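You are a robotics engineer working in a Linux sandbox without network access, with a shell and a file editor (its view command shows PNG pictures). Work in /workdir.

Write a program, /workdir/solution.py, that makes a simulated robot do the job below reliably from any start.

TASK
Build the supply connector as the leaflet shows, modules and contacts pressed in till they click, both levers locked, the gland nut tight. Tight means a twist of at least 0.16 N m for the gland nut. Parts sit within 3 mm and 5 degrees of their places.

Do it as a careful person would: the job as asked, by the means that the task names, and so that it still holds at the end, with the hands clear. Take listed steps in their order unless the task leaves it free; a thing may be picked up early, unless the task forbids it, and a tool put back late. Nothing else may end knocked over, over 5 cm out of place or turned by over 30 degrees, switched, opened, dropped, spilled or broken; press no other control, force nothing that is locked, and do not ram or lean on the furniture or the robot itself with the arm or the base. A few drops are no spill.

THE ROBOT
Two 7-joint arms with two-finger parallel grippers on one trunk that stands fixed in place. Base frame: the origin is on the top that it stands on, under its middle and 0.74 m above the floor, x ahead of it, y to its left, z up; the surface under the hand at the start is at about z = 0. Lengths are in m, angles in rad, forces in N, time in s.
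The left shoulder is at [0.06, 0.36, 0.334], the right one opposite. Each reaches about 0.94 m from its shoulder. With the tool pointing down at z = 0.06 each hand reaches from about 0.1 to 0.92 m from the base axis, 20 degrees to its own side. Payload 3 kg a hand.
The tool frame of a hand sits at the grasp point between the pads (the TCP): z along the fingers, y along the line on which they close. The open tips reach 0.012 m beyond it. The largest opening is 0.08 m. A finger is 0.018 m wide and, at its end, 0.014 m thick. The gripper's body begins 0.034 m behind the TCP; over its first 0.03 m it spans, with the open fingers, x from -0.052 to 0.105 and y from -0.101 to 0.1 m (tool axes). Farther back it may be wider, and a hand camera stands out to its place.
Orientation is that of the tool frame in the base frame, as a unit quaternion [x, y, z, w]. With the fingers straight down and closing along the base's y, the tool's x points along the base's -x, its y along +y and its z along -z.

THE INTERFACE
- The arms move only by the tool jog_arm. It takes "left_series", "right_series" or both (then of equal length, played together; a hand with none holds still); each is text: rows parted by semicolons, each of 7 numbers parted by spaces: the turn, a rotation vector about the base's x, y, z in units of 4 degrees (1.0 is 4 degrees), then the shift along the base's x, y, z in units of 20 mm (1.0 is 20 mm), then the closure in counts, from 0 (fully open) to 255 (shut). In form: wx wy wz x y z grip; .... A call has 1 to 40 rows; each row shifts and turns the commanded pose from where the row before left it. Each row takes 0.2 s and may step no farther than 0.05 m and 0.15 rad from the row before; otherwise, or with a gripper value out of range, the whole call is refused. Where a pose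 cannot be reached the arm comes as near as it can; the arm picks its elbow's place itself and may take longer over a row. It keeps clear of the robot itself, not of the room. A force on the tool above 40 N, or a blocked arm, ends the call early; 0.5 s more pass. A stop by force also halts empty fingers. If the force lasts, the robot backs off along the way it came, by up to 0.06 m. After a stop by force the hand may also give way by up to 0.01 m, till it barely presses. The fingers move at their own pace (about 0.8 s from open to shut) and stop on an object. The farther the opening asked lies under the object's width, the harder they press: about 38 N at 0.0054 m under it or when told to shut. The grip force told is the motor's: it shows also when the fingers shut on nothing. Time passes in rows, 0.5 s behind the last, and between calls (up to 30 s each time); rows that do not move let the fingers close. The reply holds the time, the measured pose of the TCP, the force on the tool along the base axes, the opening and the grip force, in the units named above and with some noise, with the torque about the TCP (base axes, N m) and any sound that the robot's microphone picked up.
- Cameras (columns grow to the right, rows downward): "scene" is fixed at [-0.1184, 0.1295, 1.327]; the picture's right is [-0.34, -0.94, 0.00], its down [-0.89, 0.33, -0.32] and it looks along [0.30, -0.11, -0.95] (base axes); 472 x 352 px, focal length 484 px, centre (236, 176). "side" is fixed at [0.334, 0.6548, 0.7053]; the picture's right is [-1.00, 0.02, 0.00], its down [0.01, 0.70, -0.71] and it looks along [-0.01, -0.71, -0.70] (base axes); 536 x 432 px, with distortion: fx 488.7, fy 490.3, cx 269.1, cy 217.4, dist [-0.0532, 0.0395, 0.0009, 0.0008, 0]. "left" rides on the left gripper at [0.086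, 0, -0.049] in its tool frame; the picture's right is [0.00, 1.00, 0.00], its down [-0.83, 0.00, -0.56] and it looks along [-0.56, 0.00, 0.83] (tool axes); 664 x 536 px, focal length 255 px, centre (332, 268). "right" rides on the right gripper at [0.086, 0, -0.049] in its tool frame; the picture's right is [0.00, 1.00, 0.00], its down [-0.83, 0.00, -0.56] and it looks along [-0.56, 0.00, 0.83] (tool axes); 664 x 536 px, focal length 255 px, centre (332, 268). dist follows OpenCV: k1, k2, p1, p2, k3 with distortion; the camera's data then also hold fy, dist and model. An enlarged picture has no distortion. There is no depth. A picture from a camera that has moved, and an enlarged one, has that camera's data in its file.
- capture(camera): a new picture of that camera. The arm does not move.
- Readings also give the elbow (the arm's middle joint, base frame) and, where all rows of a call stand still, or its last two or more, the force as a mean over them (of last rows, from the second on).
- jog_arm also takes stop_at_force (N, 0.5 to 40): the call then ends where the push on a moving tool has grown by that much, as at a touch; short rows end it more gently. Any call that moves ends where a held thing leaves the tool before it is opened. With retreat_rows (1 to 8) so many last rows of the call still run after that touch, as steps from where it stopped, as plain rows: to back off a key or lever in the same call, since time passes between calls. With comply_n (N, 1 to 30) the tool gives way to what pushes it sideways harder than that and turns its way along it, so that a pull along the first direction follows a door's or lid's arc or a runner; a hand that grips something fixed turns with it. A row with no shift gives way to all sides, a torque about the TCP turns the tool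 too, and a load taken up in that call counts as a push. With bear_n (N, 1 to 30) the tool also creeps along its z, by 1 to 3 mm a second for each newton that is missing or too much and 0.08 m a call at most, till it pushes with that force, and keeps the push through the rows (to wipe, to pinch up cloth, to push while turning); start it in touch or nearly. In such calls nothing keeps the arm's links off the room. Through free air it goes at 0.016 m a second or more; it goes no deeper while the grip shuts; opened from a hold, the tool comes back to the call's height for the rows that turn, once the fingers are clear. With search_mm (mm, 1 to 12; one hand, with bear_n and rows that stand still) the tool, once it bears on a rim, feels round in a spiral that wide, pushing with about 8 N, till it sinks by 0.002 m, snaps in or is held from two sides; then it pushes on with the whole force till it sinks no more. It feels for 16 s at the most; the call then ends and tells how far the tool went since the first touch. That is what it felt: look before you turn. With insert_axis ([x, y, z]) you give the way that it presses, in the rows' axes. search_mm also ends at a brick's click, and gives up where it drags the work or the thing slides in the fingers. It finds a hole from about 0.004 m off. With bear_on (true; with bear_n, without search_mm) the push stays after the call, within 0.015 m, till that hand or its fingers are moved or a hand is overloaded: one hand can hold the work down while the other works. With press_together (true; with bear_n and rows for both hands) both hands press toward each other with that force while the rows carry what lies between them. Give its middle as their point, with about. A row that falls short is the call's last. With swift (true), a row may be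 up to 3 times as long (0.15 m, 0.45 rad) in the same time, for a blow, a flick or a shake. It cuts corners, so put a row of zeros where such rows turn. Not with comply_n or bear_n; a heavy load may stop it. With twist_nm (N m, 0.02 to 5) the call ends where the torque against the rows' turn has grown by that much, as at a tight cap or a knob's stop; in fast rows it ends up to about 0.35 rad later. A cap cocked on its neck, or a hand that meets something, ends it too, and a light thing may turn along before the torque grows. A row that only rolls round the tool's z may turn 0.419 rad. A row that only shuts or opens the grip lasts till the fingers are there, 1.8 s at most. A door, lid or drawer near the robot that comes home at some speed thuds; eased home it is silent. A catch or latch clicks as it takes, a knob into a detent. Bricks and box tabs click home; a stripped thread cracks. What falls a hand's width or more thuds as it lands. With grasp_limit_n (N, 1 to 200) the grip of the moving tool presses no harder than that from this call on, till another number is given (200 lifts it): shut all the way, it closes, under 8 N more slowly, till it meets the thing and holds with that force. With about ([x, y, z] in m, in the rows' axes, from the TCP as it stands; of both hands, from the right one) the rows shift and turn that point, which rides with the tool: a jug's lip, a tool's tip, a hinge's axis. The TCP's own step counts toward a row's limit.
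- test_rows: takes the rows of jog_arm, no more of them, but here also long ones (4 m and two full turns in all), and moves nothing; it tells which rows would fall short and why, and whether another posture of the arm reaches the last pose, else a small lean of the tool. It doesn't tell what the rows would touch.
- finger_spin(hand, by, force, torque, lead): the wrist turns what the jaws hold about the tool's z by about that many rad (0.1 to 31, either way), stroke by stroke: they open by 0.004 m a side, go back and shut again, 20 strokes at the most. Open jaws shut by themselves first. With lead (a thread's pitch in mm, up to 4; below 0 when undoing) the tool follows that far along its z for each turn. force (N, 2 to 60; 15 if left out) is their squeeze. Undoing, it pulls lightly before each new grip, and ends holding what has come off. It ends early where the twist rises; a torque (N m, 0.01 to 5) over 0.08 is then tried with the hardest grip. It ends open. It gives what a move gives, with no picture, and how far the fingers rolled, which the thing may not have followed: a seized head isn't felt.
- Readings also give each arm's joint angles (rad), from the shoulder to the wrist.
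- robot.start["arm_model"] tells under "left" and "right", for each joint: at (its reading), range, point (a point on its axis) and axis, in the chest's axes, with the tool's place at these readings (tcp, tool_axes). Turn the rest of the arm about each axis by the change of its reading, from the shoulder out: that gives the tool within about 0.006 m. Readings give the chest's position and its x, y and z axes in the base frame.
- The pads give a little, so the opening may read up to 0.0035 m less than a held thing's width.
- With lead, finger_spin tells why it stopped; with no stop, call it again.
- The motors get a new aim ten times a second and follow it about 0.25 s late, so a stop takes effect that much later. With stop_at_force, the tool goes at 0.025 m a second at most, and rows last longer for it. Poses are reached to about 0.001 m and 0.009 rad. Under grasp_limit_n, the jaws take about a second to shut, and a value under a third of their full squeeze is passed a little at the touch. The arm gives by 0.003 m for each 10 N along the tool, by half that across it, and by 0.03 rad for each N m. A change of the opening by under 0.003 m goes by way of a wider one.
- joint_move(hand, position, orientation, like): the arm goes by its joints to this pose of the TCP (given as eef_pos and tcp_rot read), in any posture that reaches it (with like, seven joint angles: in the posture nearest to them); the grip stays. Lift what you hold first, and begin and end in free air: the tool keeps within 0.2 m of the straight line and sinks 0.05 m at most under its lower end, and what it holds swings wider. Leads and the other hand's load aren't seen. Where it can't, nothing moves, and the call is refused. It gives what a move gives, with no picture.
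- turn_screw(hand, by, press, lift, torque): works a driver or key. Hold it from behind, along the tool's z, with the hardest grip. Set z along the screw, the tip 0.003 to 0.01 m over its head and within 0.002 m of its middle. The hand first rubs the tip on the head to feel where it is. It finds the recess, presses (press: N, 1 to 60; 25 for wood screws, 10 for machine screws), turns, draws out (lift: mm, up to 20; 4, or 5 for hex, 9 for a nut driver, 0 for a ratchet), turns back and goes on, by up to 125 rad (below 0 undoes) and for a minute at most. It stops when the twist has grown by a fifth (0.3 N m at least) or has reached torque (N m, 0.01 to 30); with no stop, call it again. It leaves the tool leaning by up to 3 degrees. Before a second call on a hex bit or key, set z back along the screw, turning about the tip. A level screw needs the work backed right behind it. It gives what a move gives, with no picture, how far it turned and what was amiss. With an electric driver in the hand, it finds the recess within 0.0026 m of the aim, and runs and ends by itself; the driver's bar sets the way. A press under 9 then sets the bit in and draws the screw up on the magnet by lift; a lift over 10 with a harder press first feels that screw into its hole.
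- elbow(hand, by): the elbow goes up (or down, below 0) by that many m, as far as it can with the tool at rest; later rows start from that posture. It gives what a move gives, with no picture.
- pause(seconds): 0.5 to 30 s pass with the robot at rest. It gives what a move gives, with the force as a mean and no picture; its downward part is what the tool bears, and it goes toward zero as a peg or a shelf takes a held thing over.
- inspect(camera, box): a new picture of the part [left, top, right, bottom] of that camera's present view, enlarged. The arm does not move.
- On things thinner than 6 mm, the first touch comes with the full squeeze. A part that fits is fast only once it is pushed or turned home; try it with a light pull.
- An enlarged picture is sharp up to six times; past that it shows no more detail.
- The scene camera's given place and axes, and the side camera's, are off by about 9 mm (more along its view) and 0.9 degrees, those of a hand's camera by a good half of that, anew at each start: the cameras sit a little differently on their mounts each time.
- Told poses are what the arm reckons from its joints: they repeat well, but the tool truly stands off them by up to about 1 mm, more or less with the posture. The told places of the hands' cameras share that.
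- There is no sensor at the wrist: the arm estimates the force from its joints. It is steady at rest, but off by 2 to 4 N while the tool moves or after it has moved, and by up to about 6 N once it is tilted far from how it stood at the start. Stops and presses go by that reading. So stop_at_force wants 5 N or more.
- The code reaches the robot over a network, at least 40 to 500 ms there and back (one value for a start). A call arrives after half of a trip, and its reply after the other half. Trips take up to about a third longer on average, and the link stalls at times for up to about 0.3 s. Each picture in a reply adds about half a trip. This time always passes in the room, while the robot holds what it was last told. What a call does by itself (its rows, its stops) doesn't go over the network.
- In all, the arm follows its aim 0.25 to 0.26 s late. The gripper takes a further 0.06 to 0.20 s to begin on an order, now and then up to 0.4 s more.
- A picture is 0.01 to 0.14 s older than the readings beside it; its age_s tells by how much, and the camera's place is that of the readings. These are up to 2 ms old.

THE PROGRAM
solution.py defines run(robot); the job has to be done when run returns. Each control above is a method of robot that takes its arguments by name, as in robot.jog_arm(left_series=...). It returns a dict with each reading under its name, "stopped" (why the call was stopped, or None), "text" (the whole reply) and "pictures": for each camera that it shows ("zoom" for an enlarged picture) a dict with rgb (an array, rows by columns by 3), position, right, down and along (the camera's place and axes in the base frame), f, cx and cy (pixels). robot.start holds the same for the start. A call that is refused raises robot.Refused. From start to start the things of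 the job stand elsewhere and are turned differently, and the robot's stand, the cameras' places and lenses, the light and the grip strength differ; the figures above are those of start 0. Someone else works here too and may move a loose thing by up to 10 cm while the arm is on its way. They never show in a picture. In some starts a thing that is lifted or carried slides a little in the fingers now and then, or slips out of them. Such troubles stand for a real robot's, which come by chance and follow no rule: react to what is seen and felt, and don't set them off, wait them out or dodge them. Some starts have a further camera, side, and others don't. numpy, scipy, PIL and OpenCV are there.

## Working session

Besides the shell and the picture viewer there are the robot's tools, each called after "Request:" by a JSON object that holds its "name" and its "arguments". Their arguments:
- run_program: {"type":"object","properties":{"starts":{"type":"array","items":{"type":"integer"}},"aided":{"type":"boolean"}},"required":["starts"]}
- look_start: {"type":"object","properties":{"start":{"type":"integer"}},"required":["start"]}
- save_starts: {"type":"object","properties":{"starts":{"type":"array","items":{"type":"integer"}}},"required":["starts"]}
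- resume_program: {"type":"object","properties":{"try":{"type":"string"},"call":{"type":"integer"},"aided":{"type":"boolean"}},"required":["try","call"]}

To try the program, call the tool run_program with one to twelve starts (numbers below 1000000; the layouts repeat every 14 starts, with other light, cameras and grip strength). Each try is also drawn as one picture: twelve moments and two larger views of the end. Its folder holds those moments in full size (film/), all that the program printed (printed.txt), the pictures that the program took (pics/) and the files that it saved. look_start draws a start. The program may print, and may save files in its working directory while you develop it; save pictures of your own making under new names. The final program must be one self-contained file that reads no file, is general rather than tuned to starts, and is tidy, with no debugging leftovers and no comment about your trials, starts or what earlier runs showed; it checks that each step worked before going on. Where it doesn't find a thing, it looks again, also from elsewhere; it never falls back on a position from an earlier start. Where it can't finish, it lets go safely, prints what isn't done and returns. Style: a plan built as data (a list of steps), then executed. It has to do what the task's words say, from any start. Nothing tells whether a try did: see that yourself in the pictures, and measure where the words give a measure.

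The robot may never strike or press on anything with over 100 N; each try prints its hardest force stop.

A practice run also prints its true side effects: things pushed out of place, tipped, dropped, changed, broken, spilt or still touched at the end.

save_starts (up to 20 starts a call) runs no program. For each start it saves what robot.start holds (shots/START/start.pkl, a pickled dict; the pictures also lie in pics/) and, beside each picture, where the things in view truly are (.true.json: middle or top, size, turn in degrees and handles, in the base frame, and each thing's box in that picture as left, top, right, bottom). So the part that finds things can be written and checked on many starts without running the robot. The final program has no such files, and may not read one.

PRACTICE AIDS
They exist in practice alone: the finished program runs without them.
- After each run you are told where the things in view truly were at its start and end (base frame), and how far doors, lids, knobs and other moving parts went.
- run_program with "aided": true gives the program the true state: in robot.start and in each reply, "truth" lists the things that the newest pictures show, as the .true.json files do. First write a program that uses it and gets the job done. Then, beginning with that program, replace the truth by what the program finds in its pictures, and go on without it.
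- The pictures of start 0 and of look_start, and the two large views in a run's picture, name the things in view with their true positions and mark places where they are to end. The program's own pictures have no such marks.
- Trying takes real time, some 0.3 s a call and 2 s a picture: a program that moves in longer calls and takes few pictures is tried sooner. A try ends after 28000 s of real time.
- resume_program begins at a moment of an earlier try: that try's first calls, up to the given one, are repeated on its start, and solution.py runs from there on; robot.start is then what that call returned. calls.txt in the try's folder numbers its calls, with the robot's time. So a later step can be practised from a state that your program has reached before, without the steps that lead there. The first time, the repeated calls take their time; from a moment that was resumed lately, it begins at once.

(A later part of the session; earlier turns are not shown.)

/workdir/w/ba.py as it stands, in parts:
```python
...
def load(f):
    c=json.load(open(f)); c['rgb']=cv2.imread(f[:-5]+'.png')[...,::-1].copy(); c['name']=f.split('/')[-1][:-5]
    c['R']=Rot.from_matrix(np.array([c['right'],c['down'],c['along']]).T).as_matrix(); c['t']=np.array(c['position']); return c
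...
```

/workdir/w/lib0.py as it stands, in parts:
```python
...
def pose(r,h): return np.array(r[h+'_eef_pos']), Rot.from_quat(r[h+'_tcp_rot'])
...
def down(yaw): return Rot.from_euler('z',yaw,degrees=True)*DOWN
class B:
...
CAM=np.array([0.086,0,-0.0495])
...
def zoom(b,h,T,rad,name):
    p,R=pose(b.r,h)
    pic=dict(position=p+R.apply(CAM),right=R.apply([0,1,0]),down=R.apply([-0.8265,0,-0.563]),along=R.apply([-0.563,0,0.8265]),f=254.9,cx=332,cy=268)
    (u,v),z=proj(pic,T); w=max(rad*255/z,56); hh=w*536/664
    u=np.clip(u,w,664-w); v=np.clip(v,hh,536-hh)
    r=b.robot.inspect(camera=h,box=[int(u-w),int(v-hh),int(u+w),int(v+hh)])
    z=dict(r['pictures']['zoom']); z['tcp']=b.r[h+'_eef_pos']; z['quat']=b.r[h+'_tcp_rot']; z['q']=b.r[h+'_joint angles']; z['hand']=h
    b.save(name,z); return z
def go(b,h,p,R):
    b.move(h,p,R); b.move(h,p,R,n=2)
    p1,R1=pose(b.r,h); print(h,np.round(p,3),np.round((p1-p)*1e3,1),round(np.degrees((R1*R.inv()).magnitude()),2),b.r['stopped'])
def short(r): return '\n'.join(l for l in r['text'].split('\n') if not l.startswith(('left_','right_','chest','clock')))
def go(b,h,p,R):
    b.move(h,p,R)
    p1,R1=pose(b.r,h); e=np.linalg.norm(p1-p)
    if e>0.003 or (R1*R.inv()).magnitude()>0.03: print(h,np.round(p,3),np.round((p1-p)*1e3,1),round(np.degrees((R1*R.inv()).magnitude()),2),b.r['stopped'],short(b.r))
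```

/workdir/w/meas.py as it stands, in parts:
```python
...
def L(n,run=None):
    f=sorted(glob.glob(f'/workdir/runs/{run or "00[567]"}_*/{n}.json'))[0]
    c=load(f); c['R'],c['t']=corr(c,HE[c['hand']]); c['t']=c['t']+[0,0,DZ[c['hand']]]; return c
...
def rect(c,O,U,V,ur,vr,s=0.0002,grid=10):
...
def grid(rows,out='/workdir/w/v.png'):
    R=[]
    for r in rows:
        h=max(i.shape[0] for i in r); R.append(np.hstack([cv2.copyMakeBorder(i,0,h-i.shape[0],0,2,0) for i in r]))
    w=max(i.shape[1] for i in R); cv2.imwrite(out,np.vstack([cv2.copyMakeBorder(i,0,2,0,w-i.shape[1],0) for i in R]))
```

View /workdir/w/v.png

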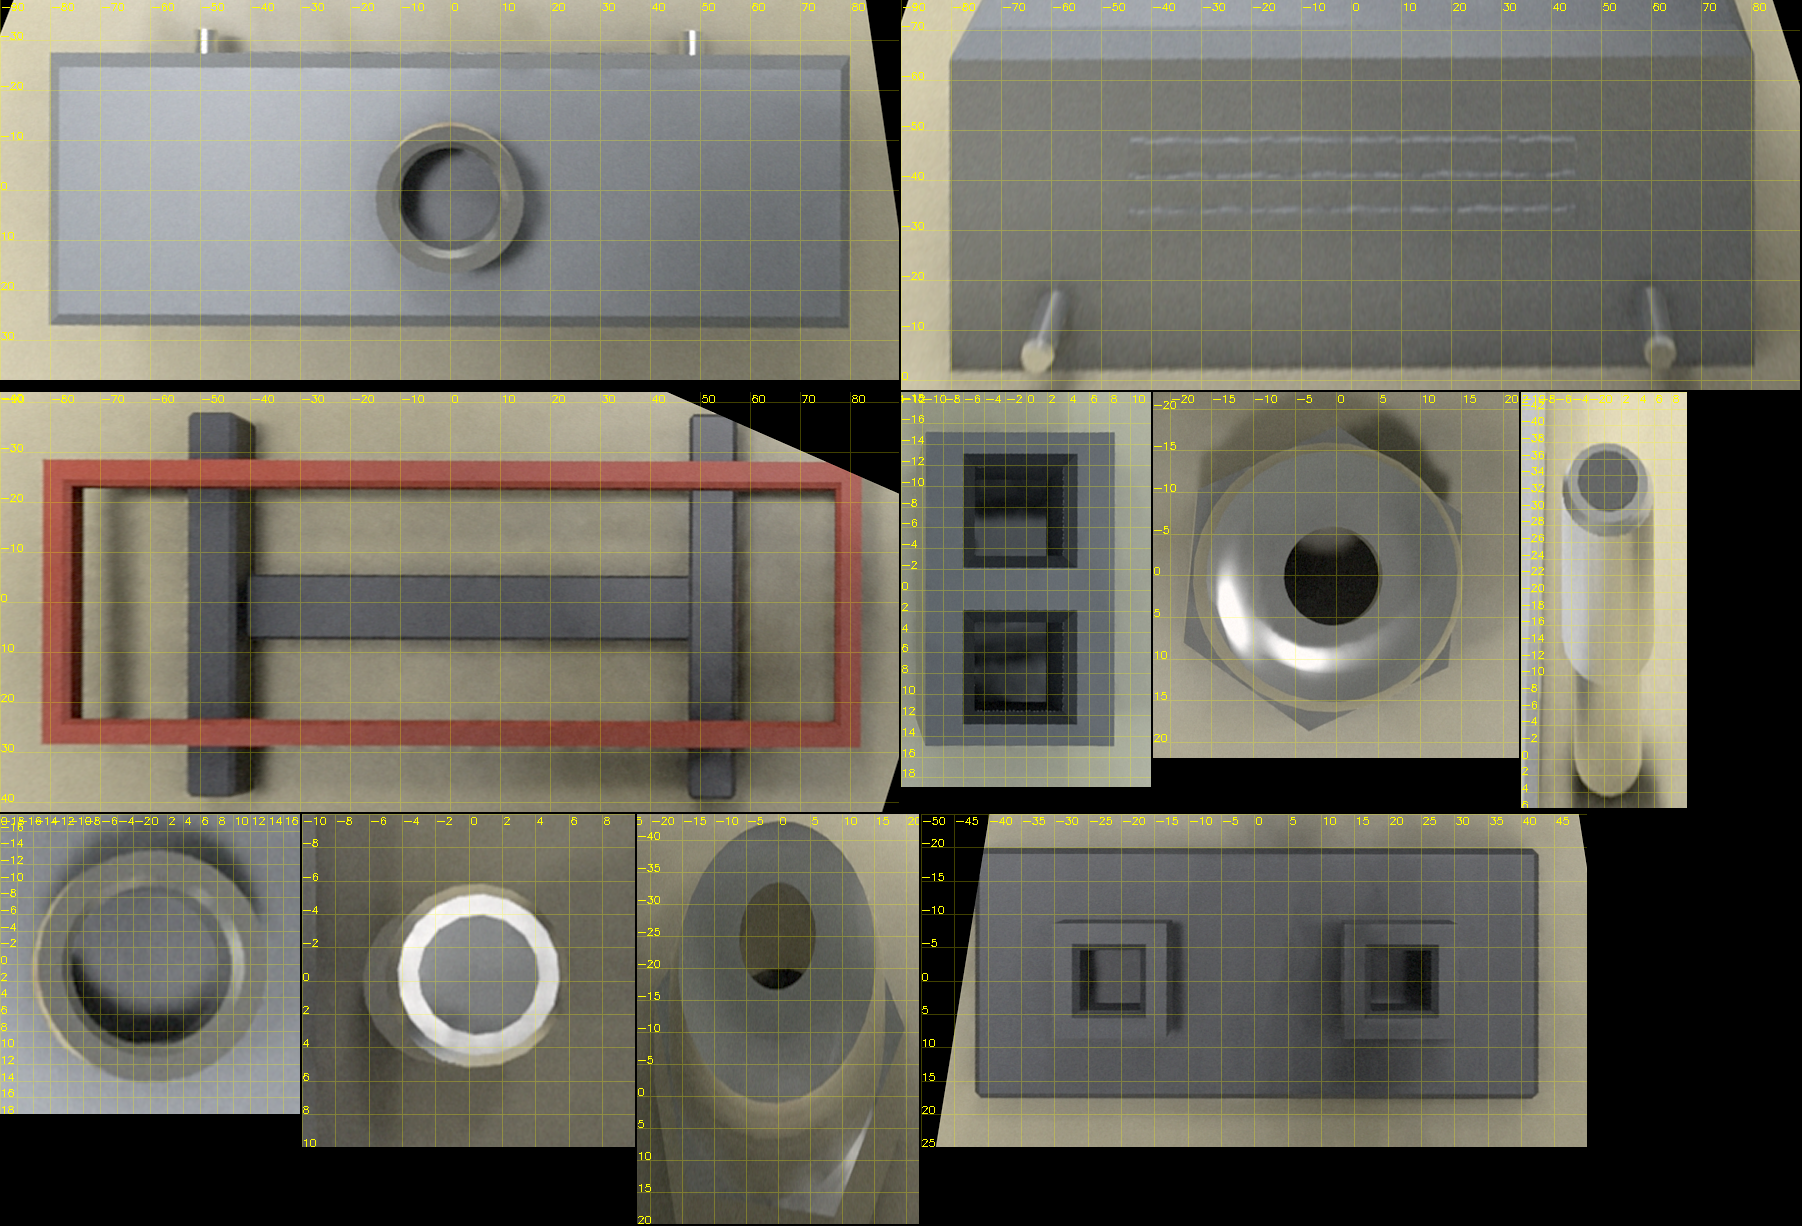

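```bash
cd /workdir; cat w/lib0.py > solution.py; cat >> solution.py <<'E'
def look(b,h,C,T,name,rad=None):
    C=np.array(C);T=np.array(T); a=(T-C)/np.linalg.norm(T-C)
    r=np.cross([0,0,1],a); r/=np.linalg.norm(r); d=np.cross(a,r)
    R=Rot.from_matrix(np.c_[r,d,a]@np.array([[0,1,0],[-0.8265,0,-0.563],[-0.563,0,0.8265]]))
    p=C-R.apply(CAM)
    try:
        b.r=b.robot.joint_move(hand=h,position=p.tolist(),orientation=R.as_quat().tolist()); print(name,b.r['clock'],np.round(pose(b.r,h)[0]-p,4),b.r[h+'_joint angles'],short(b.r))
    except b.robot.Refused as e: print(name,'refused',e)
    zoom(b,h,T,rad or 9,name)
def run(robot):
    b=B(robot)
    b.g['right']=128
    go(b,'right',[0.35,-0.15,0.25],down(0))
    look(b,'left',[0.33,0.2,0.29],[0.33,-0.15,0.29],'handside',0.15)
    zoom(b,'left',[0.35,-0.15,0.265],0.04,'handside_z')
    go(b,'right',[0.35,-0.15,0.25],down(90))
    zoom(b,'left',[0.35,-0.15,0.29],0.15,'handfront')
    zoom(b,'left',[0.35,-0.15,0.265],0.05,'handfront_z')
    go(b,'right',[0.5,-0.4,0.35],down(0))
    look(b,'left',[0.35,0.0,0.22],[0.0,0.0,0.2],'standfront')
    look(b,'left',[0.3,0.2,0.22],[0.0,0.0,0.2],'standleft')
    look(b,'left',[0.3,0.1,0.3],[0.3,-0.6,0.3],'wallright')
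    look(b,'left',[0.3,0.1,0.3],[0.8,0.1,0.3],'wallfront')
    look(b,'left',[0.4,0.3,0.4],[0.3,0.9,0.2],'wallleft')
    r=robot.inspect(camera='scene',box=[200,190,360,330])
    r=robot.capture(camera='side')
E
```

```text
(no output)
```

Request:
{"name": "run_program", "arguments": {"starts": [0]}}

```text
start 0: the program crashed; ended at 20 s after 10 calls; force stops 0; side effects: none; picture: runs/008_start0/film.png
truly, at the start (base frame, m): module frame middle [0.367, 0.086, 0.009], turned -79.0 degrees; red gasket middle [0.216, -0.255, 0.013], turned -95.0 degrees; connector hood middle [0.449, -0.334, 0.04], turned -97.0 degrees; blue gland plug middle [0.35, -0.139, 0.012], turned -155.0 degrees; beige signal module middle [0.371, 0.259, 0.018], turned 15.0 degrees; blue air module middle [0.131, -0.084, 0.018], turned -38.0 degrees; black power module middle [0.263, 0.19, 0.018], turned 6.0 degrees; green data module middle [0.234, 0.285, 0.022], turned 26.0 degrees; orange motor module middle [0.039, 0.22, 0.018], turned -63.0 degrees; white coax module middle [0.446, 0.172, 0.018], turned -126.0 degrees; power contact middle [0.323, -0.054, 0.017], turned 4.0 degrees; power contact middle [0.062, -0.139, 0.017], turned 33.0 degrees; gland nut middle [0.349, -0.339, 0.013], turned -115.0 degrees; connector leaflet middle [0.624, 0.056, 0.133], turned -77.0 degrees; contact rack middle [0.37, -0.065, 0.009], turned -90.0 degrees
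truly, at the end (base frame, m): module frame middle [0.367, 0.086, 0.009], turned -79.0 degrees; red gasket middle [0.216, -0.255, 0.013], turned -95.0 degrees; connector hood middle [0.449, -0.334, 0.04], turned -97.0 degrees; blue gland plug middle [0.35, -0.139, 0.012], turned -155.0 degrees; beige signal module middle [0.371, 0.259, 0.018], turned 15.0 degrees; blue air module middle [0.131, -0.084, 0.018], turned -38.0 degrees; black power module middle [0.263, 0.19, 0.018], turned 6.0 degrees; green data module middle [0.234, 0.285, 0.022], turned 26.0 degrees; orange motor module middle [0.039, 0.22, 0.018], turned -63.0 degrees; white coax module middle [0.446, 0.172, 0.018], turned -126.0 degrees; power contact middle [0.323, -0.054, 0.017], turned 4.0 degrees; power contact middle [0.062, -0.139, 0.017], turned 33.0 degrees; gland nut middle [0.349, -0.339, 0.013], turned -115.0 degrees; right locking lever middle [0.255, -0.083, 0.027], turned to 48.0 degrees (shut 0.0, open 48.0); left locking lever middle [0.255, 0.123, 0.027], turned to 48.0 degrees (shut 0.0, open 48.0); contact rack middle [0.37, -0.065, 0.009], turned -90.0 degrees
truly, parts that move: right locking lever turns from 0 (shut) to 48 (open) degrees: 48 at the start, 48 to 48 on the way, 48 at the end; left locking lever turns from 0 (shut) to 48 (open) degrees: 48 at the start, 48 to 48 on the way, 48 at the end
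handside 6.6 [ 0.0001 -0.0005  0.0005] [0.058, -0.794, 0.349, 2.901, 1.391, 1.157, -1.97] 
standfront 19.3 [-0.0003 -0.0001 -0.0001] [0.463, 0.084, 0.323, 2.236, 0.579, 1.562, -2.583] 
Traceback (most recent call last):
  File "solution.py", line 65, in run
    look(b,'left',[0.35,0.0,0.22],[0.0,0.0,0.2],'standfront')
    ~~~~^^^^^^^^^^^^^^^^^^^^^^^^^^^^^^^^^^^^^^^^^^^^^^^^^^^^^
  File "solution.py", line 54, in look
    zoom(b,h,T,rad or 9,name)
    ~~~~^^^^^^^^^^^^^^^^^^^^^
  File "solution.py", line 35, in zoom
    r=b.robot.inspect(camera=h,box=[int(u-w),int(v-hh),int(u+w),int(v+hh)])
Refused: -12445 is not a number from 0 to 664
```

```bash
cd /workdir; sed -i 's/w=max(rad\*255\/z,56)/w=min(max(rad*255\/z,56),332)/' w/lib0.py solution.py
```

```text
(no output)
```

Request:
{"name": "run_program", "arguments": {"starts": [0]}}

```text
start 0: the program ran to its end; ended at 36 s after 20 calls; force stops 0; side effects: none; picture: runs/009_start0/film.png
truly, at the start (base frame, m): module frame middle [0.367, 0.086, 0.009], turned -79.0 degrees; red gasket middle [0.216, -0.255, 0.013], turned -95.0 degrees; connector hood middle [0.449, -0.334, 0.04], turned -97.0 degrees; blue gland plug middle [0.35, -0.139, 0.012], turned -155.0 degrees; beige signal module middle [0.371, 0.259, 0.018], turned 15.0 degrees; blue air module middle [0.131, -0.084, 0.018], turned -38.0 degrees; black power module middle [0.263, 0.19, 0.018], turned 6.0 degrees; green data module middle [0.234, 0.285, 0.022], turned 26.0 degrees; orange motor module middle [0.039, 0.22, 0.018], turned -63.0 degrees; white coax module middle [0.446, 0.172, 0.018], turned -126.0 degrees; power contact middle [0.323, -0.054, 0.017], turned 4.0 degrees; power contact middle [0.062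, -0.139, 0.017], turned 33.0 degrees; gland nut middle [0.349, -0.339, 0.013], turned -115.0 degrees; connector leaflet middle [0.624, 0.056, 0.133], turned -77.0 degrees; contact rack middle [0.37, -0.065, 0.009], turned -90.0 degrees
truly, at the end (base frame, m): module frame middle [0.367, 0.086, 0.009], turned -79.0 degrees; red gasket middle [0.216, -0.255, 0.013], turned -95.0 degrees; connector hood middle [0.449, -0.334, 0.04], turned -97.0 degrees; blue gland plug middle [0.35, -0.139, 0.012], turned -155.0 degrees; beige signal module middle [0.371, 0.259, 0.018], turned 15.0 degrees; blue air module middle [0.131, -0.084, 0.018], turned -38.0 degrees; black power module middle [0.263, 0.19, 0.018], turned 6.0 degrees; green data module middle [0.234, 0.285, 0.022], turned 26.0 degrees; orange motor module middle [0.039, 0.22, 0.018], turned -63.0 degrees; white coax module middle [0.446, 0.172, 0.018], turned -126.0 degrees; power contact middle [0.062, -0.139, 0.017], turned 33.0 degrees; gland nut middle [0.349, -0.339, 0.013], turned -115.0 degrees; module tray middle [0.255, 0.351, 0.006], turned -87.0 degrees
truly, parts that move: right locking lever turns from 0 (shut) to 48 (open) degrees: 48 at the start, 48 to 48 on the way, 48 at the end; left locking lever turns from 0 (shut) to 48 (open) degrees: 48 at the start, 48 to 48 on the way, 48 at the end
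handside 6.6 [ 0.0001 -0.0005  0.0005] [0.058, -0.794, 0.349, 2.901, 1.391, 1.157, -1.97] 
standfront 19.3 [ 0.0004 -0.0004 -0.0001] [0.464, 0.086, 0.321, 2.232, 0.578, 1.564, -2.583] 
standleft 22.2 [-0.0002  0.     -0.0004] [-0.019, -0.525, 0.412, 2.82, 0.846, 1.588, -2.621] 
wallright 25.1 [-0.0003  0.0003  0.0001] [0.33, -0.686, 0.473, 2.806, 1.585, 0.871, -1.857] 
wallfront 29.8 [-0.     -0.0001 -0.0001] [-0.225, -1.197, 1.306, 2.854, 1.044, 0.325, 0.197] 
wallleft 33.7 [0.0001 0.0002 0.0003] [-0.538, -0.817, 0.614, 2.543, -0.227, 1.365, 1.691]
```

```bash
cd /workdir/w; rm -f v.png; python3 - <<'E'
from meas import *
def P(n): return L(n,'009')
# side view: right hand at yaw 0; picture axes: tool x, tool z
a=rect(P('handside'),[0.35,-0.15,0.25],[-1,0,0],[0,0,-1],(-120,140),(-220,30),0.0004,20)
b=rect(P('handfront'),[0.35,-0.15,0.25],[-1,0,0],[0,0,-1],(-130,130),(-220,30),0.0004,20)
c=rect(P('handfront_z'),[0.35,-0.141,0.25],[-1,0,0],[0,0,-1],(-55,55),(-50,20),0.00015,5)
d=rect(P('standfront'),[0.0,0,0],[0,1,0],[0,0,-1],(-450,450),(-500,20),0.001,50)
e=rect(P('standleft'),[0.0,0,0],[-1,0,0],[0,0,-1],(-200,200),(-500,20),0.001,50)
grid([[a,b,c],[d,e,cv2.imread('../runs/009_start0/wallright.png')[::-1,::-1]]])
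E
```

```text
(no output)
```

View /workdir/w/v.png

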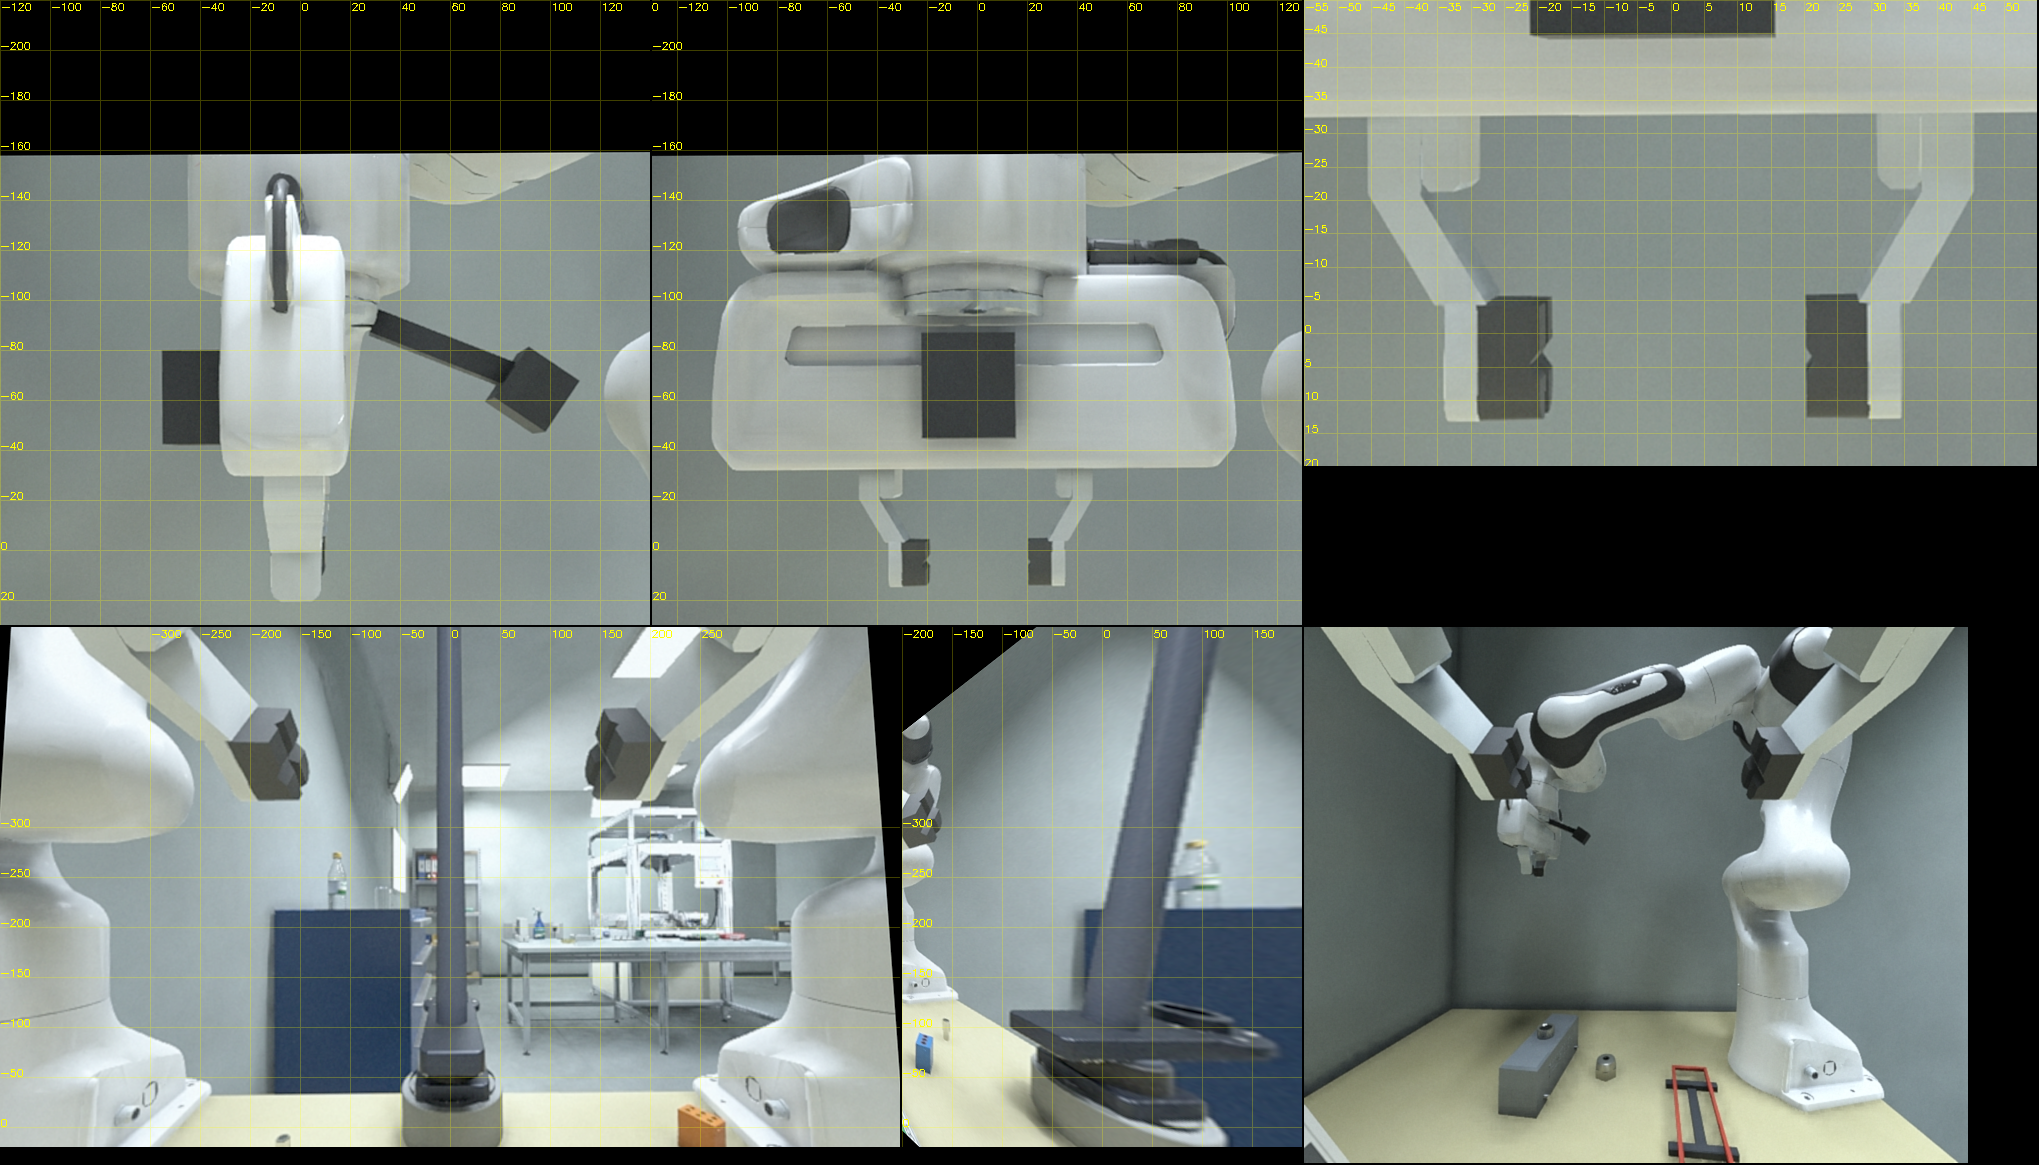

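```bash
cd /workdir; mkdir -p src; cat > src/a_head.py <<'E'
"""Builds the supply connector shown on the leaflet with a two-armed robot.

The hand cameras are calibrated on the housing, the bench is surveyed, and the
plan (PLAN, at the end) is carried out step by step. Every part is found by
fitting its shape to the edges in the pictures, is looked at again in the
fingers before it is fitted, and is checked in its place afterwards.
Lengths are in m, angles in rad, unless a name or a comment says otherwise.
"""
from dataclasses import dataclass, field

import cv2
import numpy as np
from scipy import ndimage
from scipy.spatial.transform import Rotation

MM = 1e-3
DEG = np.pi / 180
X, Y, Z = np.eye(3)
HANDS = ("left", "right")


class Trouble(Exception):
    """A try did not work; the step may be tried again."""


# ---------------------------------------------------------------- geometry

def rot(axis, angle):
    """Rotation matrices about a unit axis, for one angle or an array of them."""
    cross = np.cross(np.eye(3), axis)
    angle = np.asarray(angle, float)[..., None, None]
    return np.eye(3) + np.sin(angle) * cross + (1 - np.cos(angle)) * (cross @ cross)


def turn(vector):
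    return Rotation.from_rotvec(vector).as_matrix()


def turn_of(matrix):
    return Rotation.from_matrix(matrix).as_rotvec()


def unit(vector):
    return vector / np.maximum(np.linalg.norm(vector, axis=-1, keepdims=True), 1e-12)


def angle_between(a, b):
    return float(np.arccos(np.clip(unit(a) @ unit(b), -1, 1)))


@dataclass
class Pose:
    p: np.ndarray = field(default_factory=lambda: np.zeros(3))
    R: np.ndarray = field(default_factory=lambda: np.eye(3))

    def __post_init__(self):
        self.p = np.array(self.p, float)

    def __mul__(self, other):
        return Pose(self.p + self.R @ other.p, self.R @ other.R)

    def __call__(self, points):
        return np.asarray(points) @ self.R.T + self.p

    def inv(self):
        return Pose(-self.R.T @ self.p, self.R.T)

    def shifted(self, shift):
        return Pose(self.p + shift, self.R)

    def turned(self, vector, about):
        return Pose(about + turn(vector) @ (self.p - about), turn(vector) @ self.R)

    def gap(self, other):
        """Distance and angle to another pose."""
        return np.linalg.norm(self.p - other.p), np.linalg.norm(turn_of(self.R @ other.R.T))


def pointing_down(yaw, lean=0.0, roll=0.0):
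    """Tool axes with the fingers down; lean is about the closing line, roll across it."""
    return rot(Z, yaw) @ rot(Y, np.pi + lean) @ rot(X, roll)


class Solids:
    """Boxes and upright cylinders, each with a pose and half sizes."""

    def __init__(self, items=()):
        self.items = list(items)
        self.p = np.array([pose.p for pose, _, _ in self.items]).reshape(-1, 3)
        self.R = np.array([pose.R for pose, _, _ in self.items]).reshape(-1, 3, 3)
        self.half = np.array([half for _, half, _ in self.items]).reshape(-1, 3)
        self.round = np.array([is_round for _, _, is_round in self.items], bool)

    def __add__(self, other):
        return Solids(self.items + other.items)

    def placed(self, pose):
        return Solids((pose * own, half, is_round) for own, half, is_round in self.items)

    def distance(self, points, horizon=np.inf):
        """Signed distance of each point to the nearest solid, exact up to the horizon."""
        flat = points.reshape(-1, 3)
        nearest = np.full(len(flat), horizon)
        reach = np.abs(self.R * self.half[:, None]).sum(2) + horizon
        for p, R, half, is_round, extent in zip(self.p, self.R, self.half, self.round, reach):
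            near = np.flatnonzero(np.abs(flat[:, 2] - p[2]) < extent[2])
            near = near[(np.abs(flat[near, :2] - p[:2]) < extent[:2]).all(1)]
            if not len(near):
                continue
            local = (flat[near] - p) @ R
            excess = np.abs(local) - half
            if is_round:
                excess = np.c_[np.hypot(local[:, 0], local[:, 1]) - half[0], excess[:, 2]]
            gap = np.linalg.norm(np.maximum(excess, 0), axis=1) + np.minimum(excess.max(1), 0)
            nearest[near] = np.minimum(nearest[near], gap)
        return nearest.reshape(points.shape[:-1])

    def hide(self, points, eye, shrink=0.3 * MM):
        """Whether a solid lies between each point and the eye."""
        hidden = np.zeros(len(points), bool)
        for p, R, half, is_round in zip(self.p, self.R, self.half - shrink, self.round):
            start = (eye - p) @ R
            ray = (points - eye) @ R
            ray[np.abs(ray) < 1e-12] = 1e-12
            one, other = (-half - start) / ray, (half - start) / ray
            enter, leave = np.minimum(one, other).max(1), np.maximum(one, other).min(1)
            if is_round:
                a = (ray[:, :2] ** 2).sum(1)
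                b = ray[:, :2] @ start[:2]
                root = np.sqrt(np.maximum(b * b - a * (start[:2] @ start[:2] - half[0] ** 2), 0))
                enter, leave = np.maximum(enter, (-b - root) / a), np.minimum(leave, (-b + root) / a)
            hidden |= (enter < leave) & (enter < 1) & (leave > 0)
        return hidden


def block(x, y, z):
    """A box from its extents in mm; a single number stands for plus and minus that."""
    low, high = np.array([e if np.ndim(e) else (-e, e) for e in (x, y, z)], float).T * MM
    return Solids([(Pose((low + high) / 2), (high - low) / 2, False)])


def post(radius, z, at=(0, 0)):
    """An upright cylinder, in mm."""
    centre = np.array([*at, (z[0] + z[1]) / 2]) * MM
    return Solids([(Pose(centre), np.array([radius, radius, (z[1] - z[0]) / 2]) * MM, True)])
E
cat > src/b_kin.py <<'E'


# -------------------------------------------------------------------- arms

JOINT_LOW = np.array([-2.862, -1.728, -2.862, 0.105, -2.862, -0.576, -3.648])
JOINT_HIGH = np.array([2.862, 1.728, 2.862, 3.037, 2.862, 3.124, 2.077])
SHOULDER = np.array([0.06, -0.36, 0.334])
UPPER_ARM = np.array([0.0825, 0, 0.316])
FOREARM = np.array([-0.0825, 0, 0.384])
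WRIST = np.array([-0.088, 0, 0.2068])
MIRROR = {"right": np.array([1.0, 1, 1]), "left": np.array([1.0, -1, 1])}
CAMERA = Pose([0.086, 0, -0.0495], np.array([[0, 1, 0], [-0.8265, 0, -0.563], [-0.563, 0, 0.8265]]).T)


def beads(a, b, radius, count):
    """Spheres (x, y, z, radius) along a line given in mm."""
    return np.c_[np.linspace(a, b, count), np.full(count, radius)] * MM


LINK_SPHERES = [
    np.r_[beads((0, 0, -190), (0, -35, -75), 57, 3), beads((0, -70, 0), (0, -40, 0), 60, 2)],
    np.r_[beads((0, 70, 0), (0, 40, 0), 60, 2), beads((0, 35, 75), (0, 0, 160), 57, 3)],
    np.r_[beads((0, 0, -110), (0, 0, -70), 57, 2), beads((42, 35, -35), (82, 55, 0), 57, 2)],
    np.r_[beads((0, -55, 0), (-42, -35, 40), 57, 2), beads((-82, 0, 80), (-82, 0, 120), 57, 2)],
    np.r_[beads((0, 0, -230), (0, 15, -205), 56, 2), beads((0, 62, -170), (0, 92, -60), 36, 5),
          beads((0, 80, 0), (0, 50, 0), 52, 2)],
    np.r_[beads((0, 0, 0), (-45, 0, 0), 50, 2), beads((-88, 0, -45), (-88, 0, 25), 48, 3)],
]
HAND_SPHERES = np.concatenate([
    beads((0, 0, -150), (0, 0, -125), 46, 2), beads((0, -78, -122), (0, 78, -122), 24, 6),
    beads((0, -80, -80), (0, 80, -80), 25, 8), beads((0, -30, -80), (0, 30, -80), 32, 3),
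    *[beads((x, -91, -46), (x, 91, -46), 12, 14) for x in (-9, 9)],
    *[beads((-43, y, -68), (-43, y, -51), 11, 2) for y in (-9, 9)],
    beads((35, 0, -86), (70, 0, -72), 9, 3), beads((92, -4, -62), (92, 4, -62), 18, 2)])
FINGER_SPHERES = np.concatenate([
    *[beads((x, y, -2), (x, y, 9), 3.6, 4) for x in (-5.6, 0, 5.6) for y in (3.5, 11)],
    *[beads((x, 13, -8), (x, 20, -21), 5, 4) for x in (-5, 5)], beads((0, 16, -27), (0, 16, -27), 11, 1)])


def link_frames(hand, q):
    """Origins and axes of the six links and the tool for joint angles q (..., 7)."""
    axes, R = [], np.eye(3)
    for joint, axis in enumerate((Z, Y, Z, Y, Z, Y, Z)):
        R = R @ rot(axis, q[..., joint])
        axes.append(R)
    shoulder = np.broadcast_to(SHOULDER, q.shape[:-1] + (3,))
    elbow = shoulder + axes[2] @ UPPER_ARM
    wrist = elbow + axes[3] @ FOREARM
    origins = [shoulder, shoulder, shoulder + axes[2][..., 2] * UPPER_ARM[2], elbow, wrist, wrist,
               wrist + axes[5] @ WRIST]
    return [(p * MIRROR[hand], R * MIRROR[hand][:, None]) for p, R in zip(origins, axes)]


def tool_frames(hand, q):
    p, R = link_frames(hand, q)[-1]
    return p, R * MIRROR[hand]


def postures(hand, tool, count=90, last_joint=None):
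    """Joint angles that put the tool at a pose, for a spread of angles of the last joint."""
    mirror = MIRROR[hand]
    q7 = np.linspace(JOINT_LOW[6], JOINT_HIGH[6], count) if last_joint is None else last_joint
    R6 = (tool.R * np.outer(mirror, mirror)) @ rot(Z, -q7)
    back = np.einsum("nji,nj->ni", R6, SHOULDER - tool.p * mirror + R6 @ WRIST)
    upper, fore = np.linalg.norm(UPPER_ARM), np.linalg.norm(FOREARM)
    cos_elbow = ((back ** 2).sum(1) - upper ** 2 - fore ** 2) / (2 * upper * fore)
    q4 = np.arccos(np.clip(cos_elbow, -1, 1)) + np.arctan2(*UPPER_ARM[::2]) - np.arctan2(*FOREARM[::2])
    seen = -(rot(Y, -q4) @ UPPER_ARM + FOREARM)
    sin_q5 = -back[:, 1] / seen[:, 0]
    valid = (np.abs(cos_elbow) < 1) & (np.abs(sin_q5) < 1)
    near = np.arcsin(np.clip(sin_q5, -1, 1))
    found = []
    for q5 in (near, np.copysign(np.pi, near) - near):
        q6 = np.arctan2(seen[:, 0] * np.cos(q5), seen[:, 2]) - np.arctan2(back[:, 0], back[:, 2])
        q6 = (q6 + 1) % (2 * np.pi) - 1
        R3 = R6 @ rot(Y, -q6) @ rot(Z, -q5) @ rot(Y, -q4)
        for sign in (1, -1):
            q1 = np.arctan2(sign * R3[:, 1, 2], sign * R3[:, 0, 2])
            q2 = sign * np.arccos(np.clip(R3[:, 2, 2], -1, 1))
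            q3 = np.arctan2(sign * R3[:, 2, 1], -sign * R3[:, 2, 0])
            found.append(np.c_[q1, q2, q3, q4, q5, q6, q7][valid])
    q = np.concatenate(found)
    return q[joint_room(q) > 0]


def joint_room(q):
    return np.minimum(q - JOINT_LOW, JOINT_HIGH - q).min(-1)


def follow(hand, q, tool):
    """Moves postures q (n, 7) as little as possible to a nearby tool pose; also tells which got there."""
    q = q.copy()
    twist = MIRROR[hand].prod()
    for _ in range(6):
        frames = link_frames(hand, q)
        p, R = frames[-1][0], frames[-1][1] * MIRROR[hand]
        error = np.c_[tool.p - p, 0.5 * np.cross(R.transpose(0, 2, 1), tool.R.T).sum(1)]
        axes = np.stack([R_[..., k] for (_, R_), k in zip(frames, (2, 1, 2, 1, 2, 1, 2))], 1) * twist
        levers = p[:, None] - np.stack([origin for origin, _ in frames], 1)
        jacobian = np.concatenate([np.cross(axes, levers), axes], 2)
        normal = jacobian.transpose(0, 2, 1) @ jacobian + 1e-4 * np.eye(6)
        q += np.clip((jacobian @ np.linalg.solve(normal, error[..., None]))[..., 0], -0.3, 0.3)
    return q, (np.linalg.norm(error[:, :3], axis=1) < MM) & (np.linalg.norm(error[:, 3:], axis=1) < 0.01)


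def finger_spheres(opening):
    one = FINGER_SPHERES + [0, opening / 2, 0, 0]
    return np.r_[one, one * [1, -1, 1, 1]]


def carried(spheres, p, R):
    """Centres of spheres that ride on frames p (..., 3), R (..., 3, 3)."""
    return p[..., None, :] + spheres[:, :3] @ np.swapaxes(R, -1, -2)


def arm_spheres(hand, q):
    """Centres (..., n, 3), radii and link numbers of the spheres round an arm and its hand's body."""
    groups = LINK_SPHERES + [HAND_SPHERES]
    centres = [carried(spheres, p, R) for spheres, (p, R) in zip(groups, link_frames(hand, q))]
    links = np.concatenate([np.full(len(spheres), k) for k, spheres in enumerate(groups)])
    return np.concatenate(centres, -2), np.concatenate(groups)[:, 3], links


def robot_body():
    """The arms' feet and the stand between them."""
    mast = Solids([(Pose([-0.085, 0, 0.51], rot(Y, -0.19)), np.array([0.016, 0.016, 0.42]), True)])
    body = post(48, (0, 90)) + block((-110, 69), 26, (84, 108)) + mast
    for side in (360, -360):
        body += post(70, (0, 60), (60, side)) + post(60, (0, 145), (60, side))
        body += block((-95, 40), (side - 95, side + 95), (0, 20))
        body += block((-85, 30), (side - 65, side + 65), (0, 85))
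    return body
E
cat > w/build.sh <<'E'
#!/bin/bash
cd /workdir; cat src/[a-y]_*.py > w/lib.py
if [ -n "$1" ]; then cat w/lib.py $1 > solution.py; fi
E
chmod +x w/build.sh; w/build.sh; cd w; rm -f v.png; python3 - <<'E'
from lib import *
import pickle, meas, time
q=np.array([0.3,-0.4,0.5,2.5,0.4,0.9,-0.7])
for h in HANDS:
    p,R=tool_frames(h,q); t=time.time(); Q=postures(h,Pose(p,R)); t=time.time()-t; P,RR=tool_frames(h,Q); print(len(Q),np.abs(P-p).max(),np.abs(RR-R).max(),t)
    Q2,ok=follow(h,Q,Pose(p+[0.02,0,0.05],rot(Z,.2)@R)); print(ok.mean(),np.abs(Q2-Q).max(1)[ok].mean())
def over(pic,qs,k=1):
    im=cv2.resize(np.ascontiguousarray(pic['rgb'][...,::-1]),None,fx=k,fy=k); R=pic.get('R'); t=pic.get('t')
    if R is None: R=np.array([pic['right'],pic['down'],pic['along']]).T; t=pic['position']
    def pr(C): d=(C-t)@R; return (d[:,:2]/d[:,2:]*pic['f']+[pic['cx'],pic['cy']])*k,d[:,2]
    for h,q in qs.items():
        C,r,l=arm_spheres(h,np.array(q)); 
        for c,rr in zip(C,r):
            v=unit(c-t); a=unit(np.cross(v,Z)); b=np.cross(v,a); th=np.linspace(0,6.3,24)[:,None]
            uv,z=pr(c+rr*(a*np.cos(th)+b*np.sin(th)))
            if z.min()>0.05: cv2.polylines(im,[uv.astype(np.int32)],True,(0,0,255),1)
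    for pose,half,rd in robot_body().items:
        th=np.linspace(0,2*np.pi,25) if rd else np.pi/4+np.arange(5)*np.pi/2; m=1 if rd else 2**.5
        for s in (-1,1):
            uv,z=pr(pose(np.c_[np.cos(th)*m,np.sin(th)*m,th*0+s]*half))
            if z.min()>0.05: cv2.polylines(im,[uv.astype(np.int32)],True,(0,255,0),1)
    return im
s=pickle.load(open('../shots/6/start.pkl','rb')); a=over(s['pictures']['scene'],{h:s[h+'_joint angles'] for h in HANDS},1.6)
s=pickle.load(open('../shots/11/start.pkl','rb')); b=over(s['pictures']['scene'],{h:s[h+'_joint angles'] for h in HANDS},1.6)
Q=postures('right',Pose([0.5,-0.4,0.35],pointing_down(0))); q=Q[np.argmin(np.abs(Q[:,2])+np.abs(Q[:,0]))]
c=meas.L('wallright','009'); print('corner',meas.hit(c,664-148,536-382,0),meas.hit(c,664-430,536-386,0),meas.hit(c,664,536-470,0))
meas.grid([[a,b],[over(c,{'right':q})[::-1,::-1],over(meas.L('standleft','009'),{})[::-1,::-1]]])
E
```

```text
51 3.3306690738754696e-16 5.551115123125783e-16 0.0009675025939941406
1.0 0.17576032967792146
51 3.3306690738754696e-16 5.551115123125783e-16 0.001115560531616211
1.0 0.21027469653475678
corner [ 0.77570041 -0.56290947  0.        ] [ 0.04684647 -0.56565138  0.        ] [ 0.78051703 -0.27413354  0.        ]
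```

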